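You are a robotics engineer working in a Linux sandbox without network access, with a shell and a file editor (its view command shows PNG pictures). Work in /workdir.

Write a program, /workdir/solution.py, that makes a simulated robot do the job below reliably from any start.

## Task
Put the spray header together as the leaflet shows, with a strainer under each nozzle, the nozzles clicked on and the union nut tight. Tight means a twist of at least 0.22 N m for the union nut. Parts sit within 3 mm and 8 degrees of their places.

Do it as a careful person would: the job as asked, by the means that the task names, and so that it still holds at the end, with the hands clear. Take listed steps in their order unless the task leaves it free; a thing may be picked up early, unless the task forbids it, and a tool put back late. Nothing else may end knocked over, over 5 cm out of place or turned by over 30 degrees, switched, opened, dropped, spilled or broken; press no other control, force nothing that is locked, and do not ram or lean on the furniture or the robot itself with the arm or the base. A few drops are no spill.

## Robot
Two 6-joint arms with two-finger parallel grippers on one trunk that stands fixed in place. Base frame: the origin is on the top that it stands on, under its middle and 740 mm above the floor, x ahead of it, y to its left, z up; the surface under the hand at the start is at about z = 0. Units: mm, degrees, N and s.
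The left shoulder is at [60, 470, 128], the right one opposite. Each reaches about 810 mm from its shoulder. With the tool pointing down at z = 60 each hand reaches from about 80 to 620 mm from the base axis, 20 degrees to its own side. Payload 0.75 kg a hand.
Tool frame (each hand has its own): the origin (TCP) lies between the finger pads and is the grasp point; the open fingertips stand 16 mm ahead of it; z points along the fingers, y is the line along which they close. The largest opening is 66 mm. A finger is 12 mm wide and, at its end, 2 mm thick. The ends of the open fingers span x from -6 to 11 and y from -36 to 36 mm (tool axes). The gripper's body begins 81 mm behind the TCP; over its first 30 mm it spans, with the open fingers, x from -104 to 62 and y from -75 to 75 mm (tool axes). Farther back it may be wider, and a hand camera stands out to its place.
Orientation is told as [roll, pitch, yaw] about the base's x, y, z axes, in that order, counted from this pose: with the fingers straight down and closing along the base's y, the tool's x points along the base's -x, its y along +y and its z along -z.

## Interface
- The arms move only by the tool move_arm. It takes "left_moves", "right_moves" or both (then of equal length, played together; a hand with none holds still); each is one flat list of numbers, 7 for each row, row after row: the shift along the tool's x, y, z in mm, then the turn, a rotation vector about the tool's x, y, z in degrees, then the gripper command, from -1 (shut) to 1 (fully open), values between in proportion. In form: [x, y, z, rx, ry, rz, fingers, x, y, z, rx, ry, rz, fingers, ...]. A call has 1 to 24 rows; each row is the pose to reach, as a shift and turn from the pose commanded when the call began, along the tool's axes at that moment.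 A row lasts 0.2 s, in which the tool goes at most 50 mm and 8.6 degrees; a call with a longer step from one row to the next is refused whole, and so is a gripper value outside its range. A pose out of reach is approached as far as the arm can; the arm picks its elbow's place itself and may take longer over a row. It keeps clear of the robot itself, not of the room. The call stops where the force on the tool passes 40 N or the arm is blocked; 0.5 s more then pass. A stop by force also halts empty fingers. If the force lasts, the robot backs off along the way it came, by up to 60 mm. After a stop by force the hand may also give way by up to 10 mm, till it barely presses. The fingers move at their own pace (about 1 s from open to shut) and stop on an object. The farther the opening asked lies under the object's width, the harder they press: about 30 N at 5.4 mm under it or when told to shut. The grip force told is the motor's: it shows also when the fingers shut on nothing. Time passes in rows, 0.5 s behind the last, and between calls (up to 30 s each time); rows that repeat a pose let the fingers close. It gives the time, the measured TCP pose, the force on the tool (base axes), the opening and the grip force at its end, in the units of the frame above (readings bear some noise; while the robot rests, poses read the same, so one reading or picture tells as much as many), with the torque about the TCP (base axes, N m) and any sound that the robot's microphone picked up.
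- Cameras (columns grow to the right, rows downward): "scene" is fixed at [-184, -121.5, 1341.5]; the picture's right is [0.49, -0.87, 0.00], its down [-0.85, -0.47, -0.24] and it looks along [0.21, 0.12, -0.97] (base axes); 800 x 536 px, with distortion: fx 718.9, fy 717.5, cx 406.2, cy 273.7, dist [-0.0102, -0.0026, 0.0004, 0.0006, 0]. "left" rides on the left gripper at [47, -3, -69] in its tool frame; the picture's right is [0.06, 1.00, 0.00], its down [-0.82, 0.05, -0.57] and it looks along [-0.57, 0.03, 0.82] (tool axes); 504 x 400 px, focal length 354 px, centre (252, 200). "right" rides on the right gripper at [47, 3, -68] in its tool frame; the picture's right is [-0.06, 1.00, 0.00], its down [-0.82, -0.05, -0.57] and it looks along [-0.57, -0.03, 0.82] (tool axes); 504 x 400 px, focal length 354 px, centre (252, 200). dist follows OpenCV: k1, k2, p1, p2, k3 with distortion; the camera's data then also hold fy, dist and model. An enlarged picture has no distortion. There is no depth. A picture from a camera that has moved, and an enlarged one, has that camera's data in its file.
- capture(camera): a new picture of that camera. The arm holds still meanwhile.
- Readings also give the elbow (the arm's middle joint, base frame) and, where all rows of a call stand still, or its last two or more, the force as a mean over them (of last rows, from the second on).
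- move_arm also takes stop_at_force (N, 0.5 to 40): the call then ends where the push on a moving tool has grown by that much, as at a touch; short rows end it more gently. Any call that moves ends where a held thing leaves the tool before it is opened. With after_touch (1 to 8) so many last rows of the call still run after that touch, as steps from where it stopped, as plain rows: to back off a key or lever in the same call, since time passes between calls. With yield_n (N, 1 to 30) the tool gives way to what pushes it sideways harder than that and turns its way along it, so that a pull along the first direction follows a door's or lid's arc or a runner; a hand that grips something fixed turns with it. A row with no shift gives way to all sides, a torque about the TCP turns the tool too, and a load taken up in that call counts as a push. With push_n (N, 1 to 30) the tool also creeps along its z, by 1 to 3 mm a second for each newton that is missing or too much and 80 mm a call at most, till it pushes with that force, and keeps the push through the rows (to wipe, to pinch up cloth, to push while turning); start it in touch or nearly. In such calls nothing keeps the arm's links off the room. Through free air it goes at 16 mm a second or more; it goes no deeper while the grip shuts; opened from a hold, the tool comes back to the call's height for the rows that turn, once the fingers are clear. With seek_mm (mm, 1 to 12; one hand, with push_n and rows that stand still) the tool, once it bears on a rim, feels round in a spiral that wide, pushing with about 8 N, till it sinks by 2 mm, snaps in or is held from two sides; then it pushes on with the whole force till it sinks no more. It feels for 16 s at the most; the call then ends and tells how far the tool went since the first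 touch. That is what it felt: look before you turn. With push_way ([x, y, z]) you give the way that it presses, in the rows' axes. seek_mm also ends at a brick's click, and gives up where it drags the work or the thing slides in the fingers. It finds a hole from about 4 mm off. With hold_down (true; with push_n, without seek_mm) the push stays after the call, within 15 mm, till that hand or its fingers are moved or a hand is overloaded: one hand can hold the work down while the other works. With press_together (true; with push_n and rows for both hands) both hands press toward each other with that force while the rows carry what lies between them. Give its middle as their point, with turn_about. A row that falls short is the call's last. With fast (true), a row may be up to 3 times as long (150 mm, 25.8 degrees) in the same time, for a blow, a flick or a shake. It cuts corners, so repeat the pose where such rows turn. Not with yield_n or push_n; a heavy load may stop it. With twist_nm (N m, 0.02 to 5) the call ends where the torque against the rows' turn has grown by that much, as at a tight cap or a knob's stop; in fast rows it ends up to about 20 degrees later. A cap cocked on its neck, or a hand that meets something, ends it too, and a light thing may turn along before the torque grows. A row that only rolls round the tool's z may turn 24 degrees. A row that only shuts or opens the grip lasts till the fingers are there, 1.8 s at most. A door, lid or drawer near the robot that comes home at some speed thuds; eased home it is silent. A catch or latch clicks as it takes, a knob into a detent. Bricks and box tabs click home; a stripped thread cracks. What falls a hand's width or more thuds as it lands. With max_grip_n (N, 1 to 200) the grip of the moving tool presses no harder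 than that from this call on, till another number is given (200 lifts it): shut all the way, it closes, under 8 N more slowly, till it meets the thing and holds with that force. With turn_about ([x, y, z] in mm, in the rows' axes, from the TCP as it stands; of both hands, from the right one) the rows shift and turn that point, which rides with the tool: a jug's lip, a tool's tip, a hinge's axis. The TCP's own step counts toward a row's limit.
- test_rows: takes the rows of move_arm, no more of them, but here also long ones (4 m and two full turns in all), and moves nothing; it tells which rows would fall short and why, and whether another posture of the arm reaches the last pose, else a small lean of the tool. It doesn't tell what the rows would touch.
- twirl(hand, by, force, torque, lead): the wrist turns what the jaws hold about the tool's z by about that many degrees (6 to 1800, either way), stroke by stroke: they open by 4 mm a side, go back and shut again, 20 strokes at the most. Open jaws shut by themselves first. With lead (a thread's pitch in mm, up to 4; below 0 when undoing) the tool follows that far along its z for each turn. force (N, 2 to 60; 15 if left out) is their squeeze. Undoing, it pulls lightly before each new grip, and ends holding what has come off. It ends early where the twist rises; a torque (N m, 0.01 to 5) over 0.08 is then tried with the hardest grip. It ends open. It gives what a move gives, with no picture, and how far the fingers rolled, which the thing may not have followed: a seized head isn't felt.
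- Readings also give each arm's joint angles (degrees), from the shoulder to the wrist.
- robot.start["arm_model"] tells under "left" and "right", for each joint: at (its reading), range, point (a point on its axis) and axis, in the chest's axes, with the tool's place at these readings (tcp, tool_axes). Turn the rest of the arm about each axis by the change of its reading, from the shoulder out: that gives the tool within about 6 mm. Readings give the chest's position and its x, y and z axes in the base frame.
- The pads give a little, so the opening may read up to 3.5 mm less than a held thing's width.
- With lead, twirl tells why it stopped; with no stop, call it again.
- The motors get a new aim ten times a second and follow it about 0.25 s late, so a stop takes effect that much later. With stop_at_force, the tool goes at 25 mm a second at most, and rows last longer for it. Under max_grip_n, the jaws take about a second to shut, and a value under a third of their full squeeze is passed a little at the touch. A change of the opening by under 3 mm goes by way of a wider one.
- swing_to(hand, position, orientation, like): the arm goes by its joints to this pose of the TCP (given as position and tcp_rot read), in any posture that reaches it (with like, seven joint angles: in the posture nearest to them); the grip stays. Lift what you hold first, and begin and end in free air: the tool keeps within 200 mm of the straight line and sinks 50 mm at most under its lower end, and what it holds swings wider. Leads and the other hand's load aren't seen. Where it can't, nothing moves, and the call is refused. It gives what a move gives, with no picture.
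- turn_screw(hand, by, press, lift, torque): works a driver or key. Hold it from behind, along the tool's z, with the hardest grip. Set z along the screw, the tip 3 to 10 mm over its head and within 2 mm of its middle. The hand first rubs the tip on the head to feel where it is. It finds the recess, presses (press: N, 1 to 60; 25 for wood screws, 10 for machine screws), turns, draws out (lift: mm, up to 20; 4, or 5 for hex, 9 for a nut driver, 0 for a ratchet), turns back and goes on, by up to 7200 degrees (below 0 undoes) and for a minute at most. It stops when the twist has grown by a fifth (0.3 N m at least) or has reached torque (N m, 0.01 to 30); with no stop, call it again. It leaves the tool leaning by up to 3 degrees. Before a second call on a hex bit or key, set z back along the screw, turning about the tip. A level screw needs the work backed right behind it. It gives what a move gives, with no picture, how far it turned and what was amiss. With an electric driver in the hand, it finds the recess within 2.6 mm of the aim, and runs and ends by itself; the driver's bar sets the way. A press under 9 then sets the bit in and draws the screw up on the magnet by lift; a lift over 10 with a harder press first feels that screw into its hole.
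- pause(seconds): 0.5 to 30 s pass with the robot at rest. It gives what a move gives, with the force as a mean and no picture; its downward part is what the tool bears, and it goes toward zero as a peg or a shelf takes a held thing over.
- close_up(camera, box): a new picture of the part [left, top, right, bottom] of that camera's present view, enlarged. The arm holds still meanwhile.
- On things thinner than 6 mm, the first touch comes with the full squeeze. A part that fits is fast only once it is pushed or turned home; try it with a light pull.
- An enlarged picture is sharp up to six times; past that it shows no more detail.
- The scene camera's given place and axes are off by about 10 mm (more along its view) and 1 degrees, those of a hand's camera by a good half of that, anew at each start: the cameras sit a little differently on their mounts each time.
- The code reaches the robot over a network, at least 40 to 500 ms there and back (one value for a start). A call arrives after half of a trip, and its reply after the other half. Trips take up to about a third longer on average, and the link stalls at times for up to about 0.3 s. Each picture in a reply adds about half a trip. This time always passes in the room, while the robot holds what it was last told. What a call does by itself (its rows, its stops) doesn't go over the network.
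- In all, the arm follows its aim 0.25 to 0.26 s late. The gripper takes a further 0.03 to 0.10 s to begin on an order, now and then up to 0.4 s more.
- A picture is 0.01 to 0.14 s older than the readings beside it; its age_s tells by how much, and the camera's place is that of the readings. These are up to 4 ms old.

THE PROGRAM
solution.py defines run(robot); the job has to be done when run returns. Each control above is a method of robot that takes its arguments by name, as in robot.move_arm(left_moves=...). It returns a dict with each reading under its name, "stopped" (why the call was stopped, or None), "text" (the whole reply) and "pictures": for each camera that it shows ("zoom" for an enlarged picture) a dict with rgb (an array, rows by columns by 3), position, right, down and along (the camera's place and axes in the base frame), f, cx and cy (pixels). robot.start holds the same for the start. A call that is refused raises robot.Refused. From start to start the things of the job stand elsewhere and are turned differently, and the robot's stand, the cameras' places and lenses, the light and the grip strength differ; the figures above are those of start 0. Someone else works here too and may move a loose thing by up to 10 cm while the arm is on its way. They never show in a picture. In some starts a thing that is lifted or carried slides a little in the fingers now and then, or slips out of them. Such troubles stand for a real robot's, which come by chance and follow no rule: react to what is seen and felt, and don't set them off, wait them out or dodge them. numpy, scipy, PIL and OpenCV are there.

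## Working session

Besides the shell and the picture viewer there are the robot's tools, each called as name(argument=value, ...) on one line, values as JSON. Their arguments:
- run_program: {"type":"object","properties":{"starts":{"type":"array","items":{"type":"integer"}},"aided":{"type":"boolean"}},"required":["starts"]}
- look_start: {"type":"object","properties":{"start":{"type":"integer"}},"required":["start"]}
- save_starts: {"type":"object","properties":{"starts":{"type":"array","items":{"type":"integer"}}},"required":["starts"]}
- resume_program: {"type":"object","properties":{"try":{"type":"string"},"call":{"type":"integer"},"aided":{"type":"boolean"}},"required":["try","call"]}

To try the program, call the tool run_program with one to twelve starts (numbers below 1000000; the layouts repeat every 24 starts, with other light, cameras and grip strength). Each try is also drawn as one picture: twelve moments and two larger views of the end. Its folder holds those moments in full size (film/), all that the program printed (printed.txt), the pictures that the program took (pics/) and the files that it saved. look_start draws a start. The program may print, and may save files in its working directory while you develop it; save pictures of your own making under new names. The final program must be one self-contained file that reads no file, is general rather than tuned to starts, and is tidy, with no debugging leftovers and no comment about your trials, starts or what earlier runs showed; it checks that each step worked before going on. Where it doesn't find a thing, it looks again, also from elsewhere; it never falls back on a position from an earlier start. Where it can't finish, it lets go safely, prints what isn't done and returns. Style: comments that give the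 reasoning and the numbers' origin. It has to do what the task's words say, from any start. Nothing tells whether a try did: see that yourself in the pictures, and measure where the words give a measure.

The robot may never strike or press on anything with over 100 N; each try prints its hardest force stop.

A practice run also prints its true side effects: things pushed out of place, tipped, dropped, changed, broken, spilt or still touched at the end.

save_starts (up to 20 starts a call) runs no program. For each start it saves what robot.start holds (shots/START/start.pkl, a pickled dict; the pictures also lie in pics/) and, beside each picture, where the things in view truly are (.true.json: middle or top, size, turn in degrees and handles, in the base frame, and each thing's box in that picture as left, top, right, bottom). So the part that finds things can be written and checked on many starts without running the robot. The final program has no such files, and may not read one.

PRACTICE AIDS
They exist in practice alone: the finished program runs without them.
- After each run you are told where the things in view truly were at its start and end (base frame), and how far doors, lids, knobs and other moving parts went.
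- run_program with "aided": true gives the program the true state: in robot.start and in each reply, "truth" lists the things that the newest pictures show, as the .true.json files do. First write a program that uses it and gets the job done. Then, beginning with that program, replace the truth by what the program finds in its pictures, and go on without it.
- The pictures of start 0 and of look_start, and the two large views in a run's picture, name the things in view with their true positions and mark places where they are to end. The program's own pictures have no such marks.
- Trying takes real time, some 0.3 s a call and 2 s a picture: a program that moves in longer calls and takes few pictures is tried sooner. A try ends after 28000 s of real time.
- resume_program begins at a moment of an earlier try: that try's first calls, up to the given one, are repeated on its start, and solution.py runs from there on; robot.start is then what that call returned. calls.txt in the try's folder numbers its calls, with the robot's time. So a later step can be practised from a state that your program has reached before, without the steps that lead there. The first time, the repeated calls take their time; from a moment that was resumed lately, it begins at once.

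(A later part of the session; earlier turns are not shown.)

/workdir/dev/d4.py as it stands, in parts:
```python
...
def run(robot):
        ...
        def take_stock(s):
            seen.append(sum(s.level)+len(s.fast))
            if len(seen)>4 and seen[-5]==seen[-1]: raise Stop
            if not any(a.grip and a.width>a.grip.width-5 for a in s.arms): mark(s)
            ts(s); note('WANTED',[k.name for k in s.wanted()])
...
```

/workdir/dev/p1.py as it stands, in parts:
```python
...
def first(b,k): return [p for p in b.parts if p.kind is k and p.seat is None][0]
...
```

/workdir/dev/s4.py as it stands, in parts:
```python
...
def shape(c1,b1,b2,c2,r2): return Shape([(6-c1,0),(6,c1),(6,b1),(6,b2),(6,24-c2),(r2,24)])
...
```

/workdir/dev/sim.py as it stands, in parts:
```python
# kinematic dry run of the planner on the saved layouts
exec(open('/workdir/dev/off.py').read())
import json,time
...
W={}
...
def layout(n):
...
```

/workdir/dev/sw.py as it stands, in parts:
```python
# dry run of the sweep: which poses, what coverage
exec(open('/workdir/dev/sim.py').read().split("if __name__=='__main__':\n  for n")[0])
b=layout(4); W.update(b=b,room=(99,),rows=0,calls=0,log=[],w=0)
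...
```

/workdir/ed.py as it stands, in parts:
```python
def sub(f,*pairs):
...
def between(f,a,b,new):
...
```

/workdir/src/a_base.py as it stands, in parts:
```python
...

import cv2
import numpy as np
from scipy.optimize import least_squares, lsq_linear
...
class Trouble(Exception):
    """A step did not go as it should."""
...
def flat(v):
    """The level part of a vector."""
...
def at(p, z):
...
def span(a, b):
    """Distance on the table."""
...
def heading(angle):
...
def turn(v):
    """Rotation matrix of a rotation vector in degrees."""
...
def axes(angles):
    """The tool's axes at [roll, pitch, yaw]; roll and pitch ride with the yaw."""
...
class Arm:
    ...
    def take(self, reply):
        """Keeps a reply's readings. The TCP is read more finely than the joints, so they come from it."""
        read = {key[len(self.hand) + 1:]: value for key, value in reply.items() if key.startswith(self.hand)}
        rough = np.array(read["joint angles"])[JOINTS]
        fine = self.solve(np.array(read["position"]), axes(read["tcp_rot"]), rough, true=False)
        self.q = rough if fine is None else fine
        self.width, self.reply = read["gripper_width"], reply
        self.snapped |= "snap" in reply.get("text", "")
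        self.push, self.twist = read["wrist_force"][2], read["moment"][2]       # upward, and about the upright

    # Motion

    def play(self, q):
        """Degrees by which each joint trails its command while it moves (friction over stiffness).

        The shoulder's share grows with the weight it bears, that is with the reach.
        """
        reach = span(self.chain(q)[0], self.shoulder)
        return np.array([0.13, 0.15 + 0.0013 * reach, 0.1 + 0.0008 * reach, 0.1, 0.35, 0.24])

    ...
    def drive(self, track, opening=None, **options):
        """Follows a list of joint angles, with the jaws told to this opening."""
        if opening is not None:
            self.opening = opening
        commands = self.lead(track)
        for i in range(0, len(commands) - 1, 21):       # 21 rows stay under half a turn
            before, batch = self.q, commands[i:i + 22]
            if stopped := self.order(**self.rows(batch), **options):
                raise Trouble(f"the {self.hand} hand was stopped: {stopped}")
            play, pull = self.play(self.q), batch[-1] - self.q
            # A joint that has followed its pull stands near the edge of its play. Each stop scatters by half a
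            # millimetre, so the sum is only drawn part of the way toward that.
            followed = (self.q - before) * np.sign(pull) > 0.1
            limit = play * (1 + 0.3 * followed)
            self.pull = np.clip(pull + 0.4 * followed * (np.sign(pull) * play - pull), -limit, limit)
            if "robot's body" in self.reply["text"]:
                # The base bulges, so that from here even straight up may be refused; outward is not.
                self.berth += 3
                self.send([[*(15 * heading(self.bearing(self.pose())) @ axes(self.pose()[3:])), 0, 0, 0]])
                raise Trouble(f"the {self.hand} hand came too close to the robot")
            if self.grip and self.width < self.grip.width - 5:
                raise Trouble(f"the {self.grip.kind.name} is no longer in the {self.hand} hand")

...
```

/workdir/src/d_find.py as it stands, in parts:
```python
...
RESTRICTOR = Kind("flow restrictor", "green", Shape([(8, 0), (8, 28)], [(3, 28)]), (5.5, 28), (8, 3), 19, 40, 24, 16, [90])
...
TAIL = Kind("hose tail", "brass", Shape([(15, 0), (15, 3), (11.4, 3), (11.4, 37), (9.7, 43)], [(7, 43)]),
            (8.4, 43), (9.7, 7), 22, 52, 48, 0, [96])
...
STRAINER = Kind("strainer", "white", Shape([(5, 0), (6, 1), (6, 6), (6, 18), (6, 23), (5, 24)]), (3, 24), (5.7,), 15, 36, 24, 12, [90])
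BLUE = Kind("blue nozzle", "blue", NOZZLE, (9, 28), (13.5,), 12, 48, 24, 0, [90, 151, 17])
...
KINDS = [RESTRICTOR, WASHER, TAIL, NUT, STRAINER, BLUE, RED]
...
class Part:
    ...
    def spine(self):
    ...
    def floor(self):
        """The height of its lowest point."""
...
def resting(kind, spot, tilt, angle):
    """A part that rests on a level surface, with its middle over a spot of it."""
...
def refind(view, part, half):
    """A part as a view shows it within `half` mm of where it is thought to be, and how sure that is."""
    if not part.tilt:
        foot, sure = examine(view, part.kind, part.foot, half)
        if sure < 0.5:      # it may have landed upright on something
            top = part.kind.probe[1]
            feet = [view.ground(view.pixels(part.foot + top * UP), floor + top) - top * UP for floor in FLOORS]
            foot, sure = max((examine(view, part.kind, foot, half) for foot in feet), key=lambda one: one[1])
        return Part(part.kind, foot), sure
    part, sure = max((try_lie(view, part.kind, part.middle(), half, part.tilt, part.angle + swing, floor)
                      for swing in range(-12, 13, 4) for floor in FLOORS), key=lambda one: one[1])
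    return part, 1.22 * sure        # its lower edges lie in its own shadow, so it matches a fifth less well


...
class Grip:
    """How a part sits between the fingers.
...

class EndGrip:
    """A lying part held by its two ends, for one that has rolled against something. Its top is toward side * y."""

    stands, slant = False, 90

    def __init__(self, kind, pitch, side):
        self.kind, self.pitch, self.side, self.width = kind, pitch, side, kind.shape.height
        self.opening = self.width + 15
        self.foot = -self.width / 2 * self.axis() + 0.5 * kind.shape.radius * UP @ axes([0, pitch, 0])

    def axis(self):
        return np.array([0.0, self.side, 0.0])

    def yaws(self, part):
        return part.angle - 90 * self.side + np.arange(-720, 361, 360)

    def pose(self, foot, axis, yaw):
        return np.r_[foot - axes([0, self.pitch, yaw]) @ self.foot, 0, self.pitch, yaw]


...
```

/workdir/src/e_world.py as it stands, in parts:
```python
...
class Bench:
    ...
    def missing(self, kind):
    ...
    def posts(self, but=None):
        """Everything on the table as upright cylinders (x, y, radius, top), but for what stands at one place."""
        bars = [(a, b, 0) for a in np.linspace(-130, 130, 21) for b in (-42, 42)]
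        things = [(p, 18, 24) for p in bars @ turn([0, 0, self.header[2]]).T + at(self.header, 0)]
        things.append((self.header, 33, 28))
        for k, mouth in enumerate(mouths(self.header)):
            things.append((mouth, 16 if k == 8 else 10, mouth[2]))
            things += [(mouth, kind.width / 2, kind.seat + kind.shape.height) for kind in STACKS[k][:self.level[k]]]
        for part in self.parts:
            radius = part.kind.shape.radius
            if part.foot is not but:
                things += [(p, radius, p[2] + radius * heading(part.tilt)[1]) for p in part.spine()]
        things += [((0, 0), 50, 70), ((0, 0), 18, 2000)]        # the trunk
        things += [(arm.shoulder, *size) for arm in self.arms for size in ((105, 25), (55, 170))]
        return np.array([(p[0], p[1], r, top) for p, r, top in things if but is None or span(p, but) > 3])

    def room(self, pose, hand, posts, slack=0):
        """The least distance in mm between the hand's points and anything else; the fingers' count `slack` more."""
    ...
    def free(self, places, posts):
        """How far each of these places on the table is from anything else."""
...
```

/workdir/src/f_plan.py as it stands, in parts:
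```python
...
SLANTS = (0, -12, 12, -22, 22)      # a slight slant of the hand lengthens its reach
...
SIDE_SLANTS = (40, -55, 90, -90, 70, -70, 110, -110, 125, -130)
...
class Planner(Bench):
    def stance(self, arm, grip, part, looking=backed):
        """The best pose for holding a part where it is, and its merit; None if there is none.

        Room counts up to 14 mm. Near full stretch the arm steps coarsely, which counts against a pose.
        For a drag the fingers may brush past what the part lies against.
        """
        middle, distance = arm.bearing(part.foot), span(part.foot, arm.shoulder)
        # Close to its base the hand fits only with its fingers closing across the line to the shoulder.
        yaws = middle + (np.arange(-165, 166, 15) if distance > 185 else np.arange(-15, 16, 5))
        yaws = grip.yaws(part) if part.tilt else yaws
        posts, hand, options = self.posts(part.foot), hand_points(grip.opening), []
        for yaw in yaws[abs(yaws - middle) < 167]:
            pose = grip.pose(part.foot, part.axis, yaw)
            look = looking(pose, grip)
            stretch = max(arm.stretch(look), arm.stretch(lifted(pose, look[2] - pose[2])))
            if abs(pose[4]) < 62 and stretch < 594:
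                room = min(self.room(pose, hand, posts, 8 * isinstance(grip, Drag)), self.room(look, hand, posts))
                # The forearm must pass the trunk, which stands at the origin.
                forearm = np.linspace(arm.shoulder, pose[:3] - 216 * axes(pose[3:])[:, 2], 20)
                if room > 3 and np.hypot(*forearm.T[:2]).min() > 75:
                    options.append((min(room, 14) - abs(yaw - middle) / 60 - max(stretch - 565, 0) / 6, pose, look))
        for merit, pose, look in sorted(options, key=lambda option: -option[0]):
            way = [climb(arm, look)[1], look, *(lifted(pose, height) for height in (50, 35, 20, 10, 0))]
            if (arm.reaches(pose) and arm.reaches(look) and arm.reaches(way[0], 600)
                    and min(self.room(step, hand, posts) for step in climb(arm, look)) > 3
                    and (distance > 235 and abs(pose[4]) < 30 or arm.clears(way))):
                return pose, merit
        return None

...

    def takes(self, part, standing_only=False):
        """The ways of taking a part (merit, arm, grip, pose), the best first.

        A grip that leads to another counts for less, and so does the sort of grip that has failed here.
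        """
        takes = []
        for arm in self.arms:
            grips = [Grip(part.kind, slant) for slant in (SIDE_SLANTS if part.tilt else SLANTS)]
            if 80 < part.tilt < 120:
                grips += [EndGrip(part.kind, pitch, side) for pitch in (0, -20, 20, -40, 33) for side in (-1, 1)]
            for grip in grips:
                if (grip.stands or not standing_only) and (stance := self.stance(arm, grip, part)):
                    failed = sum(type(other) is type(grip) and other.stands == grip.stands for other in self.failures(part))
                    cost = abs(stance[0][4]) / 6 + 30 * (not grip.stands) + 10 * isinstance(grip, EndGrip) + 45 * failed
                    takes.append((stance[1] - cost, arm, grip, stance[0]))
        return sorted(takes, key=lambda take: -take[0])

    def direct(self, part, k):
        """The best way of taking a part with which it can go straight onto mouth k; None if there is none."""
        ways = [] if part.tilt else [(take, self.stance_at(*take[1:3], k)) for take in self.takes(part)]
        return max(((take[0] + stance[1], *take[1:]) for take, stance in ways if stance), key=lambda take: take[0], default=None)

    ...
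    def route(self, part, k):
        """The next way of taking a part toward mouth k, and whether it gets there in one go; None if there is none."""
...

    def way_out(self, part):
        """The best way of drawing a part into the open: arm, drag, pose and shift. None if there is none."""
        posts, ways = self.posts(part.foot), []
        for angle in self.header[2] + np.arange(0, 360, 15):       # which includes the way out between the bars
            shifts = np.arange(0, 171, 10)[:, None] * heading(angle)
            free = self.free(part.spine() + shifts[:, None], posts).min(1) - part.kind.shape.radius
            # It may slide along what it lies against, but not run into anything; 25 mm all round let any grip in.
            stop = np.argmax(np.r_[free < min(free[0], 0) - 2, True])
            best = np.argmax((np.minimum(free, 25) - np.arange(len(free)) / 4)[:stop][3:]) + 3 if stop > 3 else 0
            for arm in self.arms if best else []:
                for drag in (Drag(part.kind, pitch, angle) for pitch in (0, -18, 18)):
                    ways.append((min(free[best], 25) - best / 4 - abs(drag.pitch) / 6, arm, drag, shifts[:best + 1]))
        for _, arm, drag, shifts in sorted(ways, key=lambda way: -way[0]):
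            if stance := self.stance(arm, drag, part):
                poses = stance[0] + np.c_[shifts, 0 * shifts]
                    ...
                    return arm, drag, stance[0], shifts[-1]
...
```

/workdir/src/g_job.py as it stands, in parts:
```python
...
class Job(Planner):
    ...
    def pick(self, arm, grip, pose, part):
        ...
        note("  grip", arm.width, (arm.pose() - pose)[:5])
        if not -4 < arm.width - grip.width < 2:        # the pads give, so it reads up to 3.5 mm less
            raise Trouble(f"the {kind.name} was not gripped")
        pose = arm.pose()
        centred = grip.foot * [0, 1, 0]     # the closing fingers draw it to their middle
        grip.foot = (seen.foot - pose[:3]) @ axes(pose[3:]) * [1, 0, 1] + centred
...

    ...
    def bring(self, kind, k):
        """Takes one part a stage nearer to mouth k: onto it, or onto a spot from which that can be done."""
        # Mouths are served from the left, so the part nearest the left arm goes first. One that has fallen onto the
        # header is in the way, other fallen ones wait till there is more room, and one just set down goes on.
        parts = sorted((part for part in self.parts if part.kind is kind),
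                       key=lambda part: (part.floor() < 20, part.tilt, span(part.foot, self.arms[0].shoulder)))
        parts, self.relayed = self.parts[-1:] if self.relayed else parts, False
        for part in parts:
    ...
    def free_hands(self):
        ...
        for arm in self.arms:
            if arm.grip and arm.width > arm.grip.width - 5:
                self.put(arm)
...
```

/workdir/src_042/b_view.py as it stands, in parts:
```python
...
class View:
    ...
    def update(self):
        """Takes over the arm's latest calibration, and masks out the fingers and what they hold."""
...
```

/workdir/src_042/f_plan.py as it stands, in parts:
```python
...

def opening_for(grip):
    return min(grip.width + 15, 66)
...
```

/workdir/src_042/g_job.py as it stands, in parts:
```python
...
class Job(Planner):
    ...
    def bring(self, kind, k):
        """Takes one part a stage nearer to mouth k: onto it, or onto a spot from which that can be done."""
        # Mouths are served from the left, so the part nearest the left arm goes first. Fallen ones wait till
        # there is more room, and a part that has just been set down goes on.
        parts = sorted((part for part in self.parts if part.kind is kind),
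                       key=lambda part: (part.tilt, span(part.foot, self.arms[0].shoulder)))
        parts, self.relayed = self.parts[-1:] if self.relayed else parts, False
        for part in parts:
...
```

```bash
cd /workdir; cp -r src src_drag; cp src_042/g_job.py src/g_job.py; cp src_042/a_base.py src/a_base.py; cat > tmp/e.py <<'E'
import sys; sys.path[:0]=['/workdir']
from ed import *
between('d_find.py','class EndGrip:',None,'''class Pinch:
    """A lying part that has rolled against something, held whichever way the fingers find room.

    skew: the hand's yaw against the part's heading. At 0 or 180 they close on its sides, at 90 or 270 on its ends.
    """

    stands, slant = False, 90

    def __init__(self, kind, pitch, skew):
        self.kind, self.pitch, self.skew = kind, pitch, skew
        self.width = abs(heading(skew)[:2]) @ [kind.width, kind.shape.height]
        self.opening = min(self.width + 12, 66)
        # The fingertips go half the radius under its axis, and 2 mm toward the side that the hand leans to.
        self.foot = -kind.shape.height / 2 * self.axis() + [-2 * np.sign(pitch), 0, kind.shape.radius / 2] @ axes([0, pitch, 0])

    def axis(self):
        return heading(-self.skew) @ axes([0, self.pitch, 0])

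    def yaws(self, part):
        return part.angle + self.skew + np.arange(-720, 361, 360)

    def pose(self, foot, axis, yaw):
        return np.r_[foot - axes([0, self.pitch, yaw]) @ self.foot, 0, self.pitch, yaw]
''')
sub('e_world.py','things = [(p, 18, 24) for p in bars','things = [(p, 16, 24) for p in bars','for a in np.linspace(-130, 130, 21)','for a in np.linspace(-130, 130, 27)')
sub('f_plan.py','''        For a drag the fingers may brush past what the part lies against.
''','''        For a pinch the fingers may brush past what the part lies against.
''','8 * isinstance(grip, Drag)','4 * isinstance(grip, Pinch)')
between('f_plan.py','\n    def way_out(',None,'')
between('f_plan.py','    def takes(','    def direct(','''    def takes(self, part, standing_only=False):
        """The ways of taking a part (merit, arm, grip, pose), the best first.

        A grip that leads to another counts for less, and so does the sort of grip that has failed here.
        """
        grips = [Grip(part.kind, slant) for slant in (SIDE_SLANTS if part.tilt else SLANTS)]
        pinches = [Pinch(part.kind, pitch, skew) for pitch in (0, -20, 20, -38, 33) for skew in range(0, 360, 18)]
        failures, takes = self.failures(part), []
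        for choice in (grips, pinches):
            for arm, grip in product(self.arms, choice):
                if (grip.stands or not standing_only) and (stance := self.stance(arm, grip, part)):
                    failed = sum(45 * (type(other) is type(grip) and other.stands == grip.stands)
                                 + 15 * np.allclose(other.axis(), grip.axis()) for other in failures)
                    cost = abs(stance[0][4]) / 6 + 30 * (not grip.stands) + failed
                    takes.append((stance[1] - cost, arm, grip, stance[0]))
            if standing_only or not 80 < part.tilt < 120 or (takes and not failures):
                break
        return sorted(takes, key=lambda take: -take[0])

''')
sub('a_base.py','import cv2\n','from itertools import product\n\nimport cv2\n')
s=open('src/g_job.py').read().replace('opening_for(grip)','grip.opening'); open('src/g_job.py','w').write(s)
sub('g_job.py','''        if sure < 0.5:
            raise Trouble(f"the {kind.name} is not at''','''        if sure < 0.5:
            self.failed.append(self.failed[-1])     # it may be a phantom, so this counts twice
            raise Trouble(f"the {kind.name} is not at''','''        if not -4 < arm.width - grip.width < 2:        # the pads give, so it reads up to 3.5 mm less
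            raise Trouble(f"the {kind.name} was not gripped")
        pose = arm.pose()
''','''        if not kind.width - 4 < arm.width < grip.width + 2:        # the pads give, so it reads up to 3.5 mm less
            raise Trouble(f"the {kind.name} was not gripped")
        pose, grip.width = arm.pose(), kind.width       # a pinched part may yet swing round to its least width
''','''        # Mouths are served from the left, so the part nearest the left arm goes first. Fallen ones wait till
        # there is more room, and a part that has just been set down goes on.
        parts = sorted((part for part in self.parts if part.kind is kind),
                       key=lambda part: (part.tilt, span(part.foot, self.arms[0].shoulder)))
''','''        # Mouths are served from the left, so the part nearest the left arm goes first. One that has fallen onto the
        # header is in the way, other fallen ones wait till there is more room, and one just set down goes on.
        parts = sorted((part for part in self.parts if part.kind is kind),
                       key=lambda part: (part.floor() < 20, part.tilt, span(part.foot, self.arms[0].shoulder)))
''')
sub('g_job.py','''        pose, grip.width = arm.pose(), kind.width       # a pinched part may yet swing round to its least width
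''','''        pose = arm.pose()
''','arm.width > arm.grip.width - 5','arm.holds()','if arm.grip and arm.holds()','if arm.holds()')
sub('a_base.py','if self.grip and self.width < self.grip.width - 5:','if self.grip and not self.holds():','''    # Motion
''','''    def holds(self):
        """Whether the part that was gripped is still between the fingers."""
        return self.grip is not None and self.width > self.grip.kind.width - 5

    # Motion
''')
sub('dev/d4.py','a.grip and a.width>a.grip.width-5','a.holds()')
E
python3 tmp/e.py; grep -n "EndGrip\|Drag" src/*.py; cat > dev/k1.py <<'E'
# route statistics for dropped parts (kinematic)
__name__='x'; exec(open('/workdir/dev/sim.py').read())
rng=np.random.default_rng(int(sys.argv[1])); res={}
print(axes([0,20,0])[:,2], Pinch(RESTRICTOR,20,90).pose(np.array([0,-14,8.]),None,0), Pinch(RESTRICTOR,20,90).pose(np.array([0,14,8.]),None,0))
for it in range(int(sys.argv[2])):
    try: b=layout(int(rng.integers(20)))
    except IndexError: continue
    W.update(b=b,room=(99,),rows=0,calls=0,tests=0,log=[],w=0); b.back=b.back+rng.uniform(0,30)
    kind=[RESTRICTOR,TAIL,STRAINER,BLUE][rng.integers(4)]
    b.parts=[p for p in b.parts if KINDS.index(p.kind)>=KINDS.index(kind)]; b.parts.remove(next(p for p in b.parts if p.kind is kind))
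    b.level=[int(kind is BLUE)]*8+[min(KINDS.index(kind),4)]
    posts=b.posts(); a=rng.uniform(0,360); d=heading(rng.uniform(0,360))
    for _ in range(999):
        p=at(b.header,0)+[rng.uniform(-100,170),rng.uniform(-200,200),0]; gap=lambda p:b.free(resting(kind,p,kind.tilts[0],a).spine(),posts).min()-kind.shape.radius
        if gap(p)>0: break
    for _ in range(150):
        if gap(p+d)<0: break
        p=p+d
    else: continue
    part=resting(kind,p,kind.tilts[0],a); b.parts.append(part); where='leaflet' if b.back-part.spine()[:,0].max()-kind.shape.radius<2 else 'trunk' if span(p,(0,0))<85 else 'slot' if (abs(flat(p-at(b.header,0))@turn([0,0,b.header[2]]))[:2]<[140,42]).all() else 'other'
    t0=time.time(); r=b.route(part,b.missing(kind)[0]); key=(where,type(r[0][1]).__name__ if r else None); res[key]=res.get(key,0)+1
    if not r: print(kind.name,where,p.round(),round(a),(flat(p-at(b.header,0))@turn([0,0,b.header[2]])).round(),len(b.takes(part)),round(time.time()-t0),W['tests'])
print(sorted(res.items(),key=str))
E
export OMP_NUM_THREADS=1 OPENBLAS_NUM_THREADS=1; (timeout 500 python3 dev/k1.py 1 60 > tmp/k1.txt & timeout 500 python3 dev/k1.py 2 60 > tmp/k2.txt; wait); cat tmp/k1.txt tmp/k2.txt
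```

```text
[-0.34  0.   -0.94] [  2. -28.   4.   0.  20.   0.] [ 2.  0.  4.  0. 20.  0.]
[(('leaflet', 'Grip'), 9), (('leaflet', 'Pinch'), 4), (('other', 'Grip'), 14), (('other', 'Pinch'), 18), (('slot', 'Grip'), 1), (('slot', 'Pinch'), 2), (('trunk', 'Grip'), 1)]
[-0.34  0.   -0.94] [  2. -28.   4.   0.  20.   0.] [ 2.  0.  4.  0. 20.  0.]
[(('leaflet', 'Grip'), 8), (('leaflet', 'Pinch'), 2), (('other', 'Grip'), 13), (('other', 'Pinch'), 15), (('slot', 'Pinch'), 1), (('trunk', 'Pinch'), 2)]
```

```bash
cd /workdir; ls; ls src src_042 dev; wc -l src/*; diff -r src src_042 | wc -l; ls runs | tail -10
```

```text
dev
ed.py
final.py
lg.py
mk.py
pics
runs
shots
solution.py
src
src_028
src_032
src_037
src_038
src_041
src_042
src_drag
src_old
start0
tmp
tools_montage.py
dev:
a1.py
a2.py
a3.py
a4.py
c1.py
col.py
d1.py
d2.py
d3.py
d4.py
dbg.py
drops.py
e1.py
e2.py
e3.py
f1.py
f2.py
f3.py
fin.py
fing.py
fing2.py
fit1.py
fit2.py
fit3.py
fit4.py
fit5.py
fo.py
geo.py
h1.py
h2.py
h3.py
h4.py
j1.py
j2.py
j3.py
j4.py
j5.py
k1.py
kin.py
l1.py
lib0.py
n1.py
n2.py
n3.py
nn.py
notes.py
nz.py
nz2.py
off.py
p1.py
p2.py
p3.py
p4.py
p5.py
p6.py
p7.py
pic.py
pics.py
q1.py
q2.py
s1.py
s2.py
s3.py
s4.py
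sim.py
st.py
sw.py
t1.py
t2.py
t3.py
v1.py
wv.py
x1.py
x2.py
x3.py
x4.py
x5.py
x_body.py
x_body2.py
x_body3.py
y1.py
y2.py
y3.py
y4.py
y5.py
y6.py
y7.py
y8.py
y9.py
z1.py
z2.py
z3.py

src:
a_base.py
b_view.py
c_cal.py
d_find.py
e_world.py
f_plan.py
g_job.py
h_run.py

src_042:
a_base.py
b_view.py
c_cal.py
d_find.py
e_world.py
f_plan.py
g_job.py
h_run.py
  370 src/a_base.py
  324 src/b_view.py
  145 src/c_cal.py
  264 src/d_find.py
  197 src/e_world.py
  130 src/f_plan.py
  344 src/g_job.py
   13 src/h_run.py
 1787 total
253
043_start17
043_start18
043_start19
043_start20
043_start21
043_start22
043_start23
044_start15
045_start16
046_start14
```

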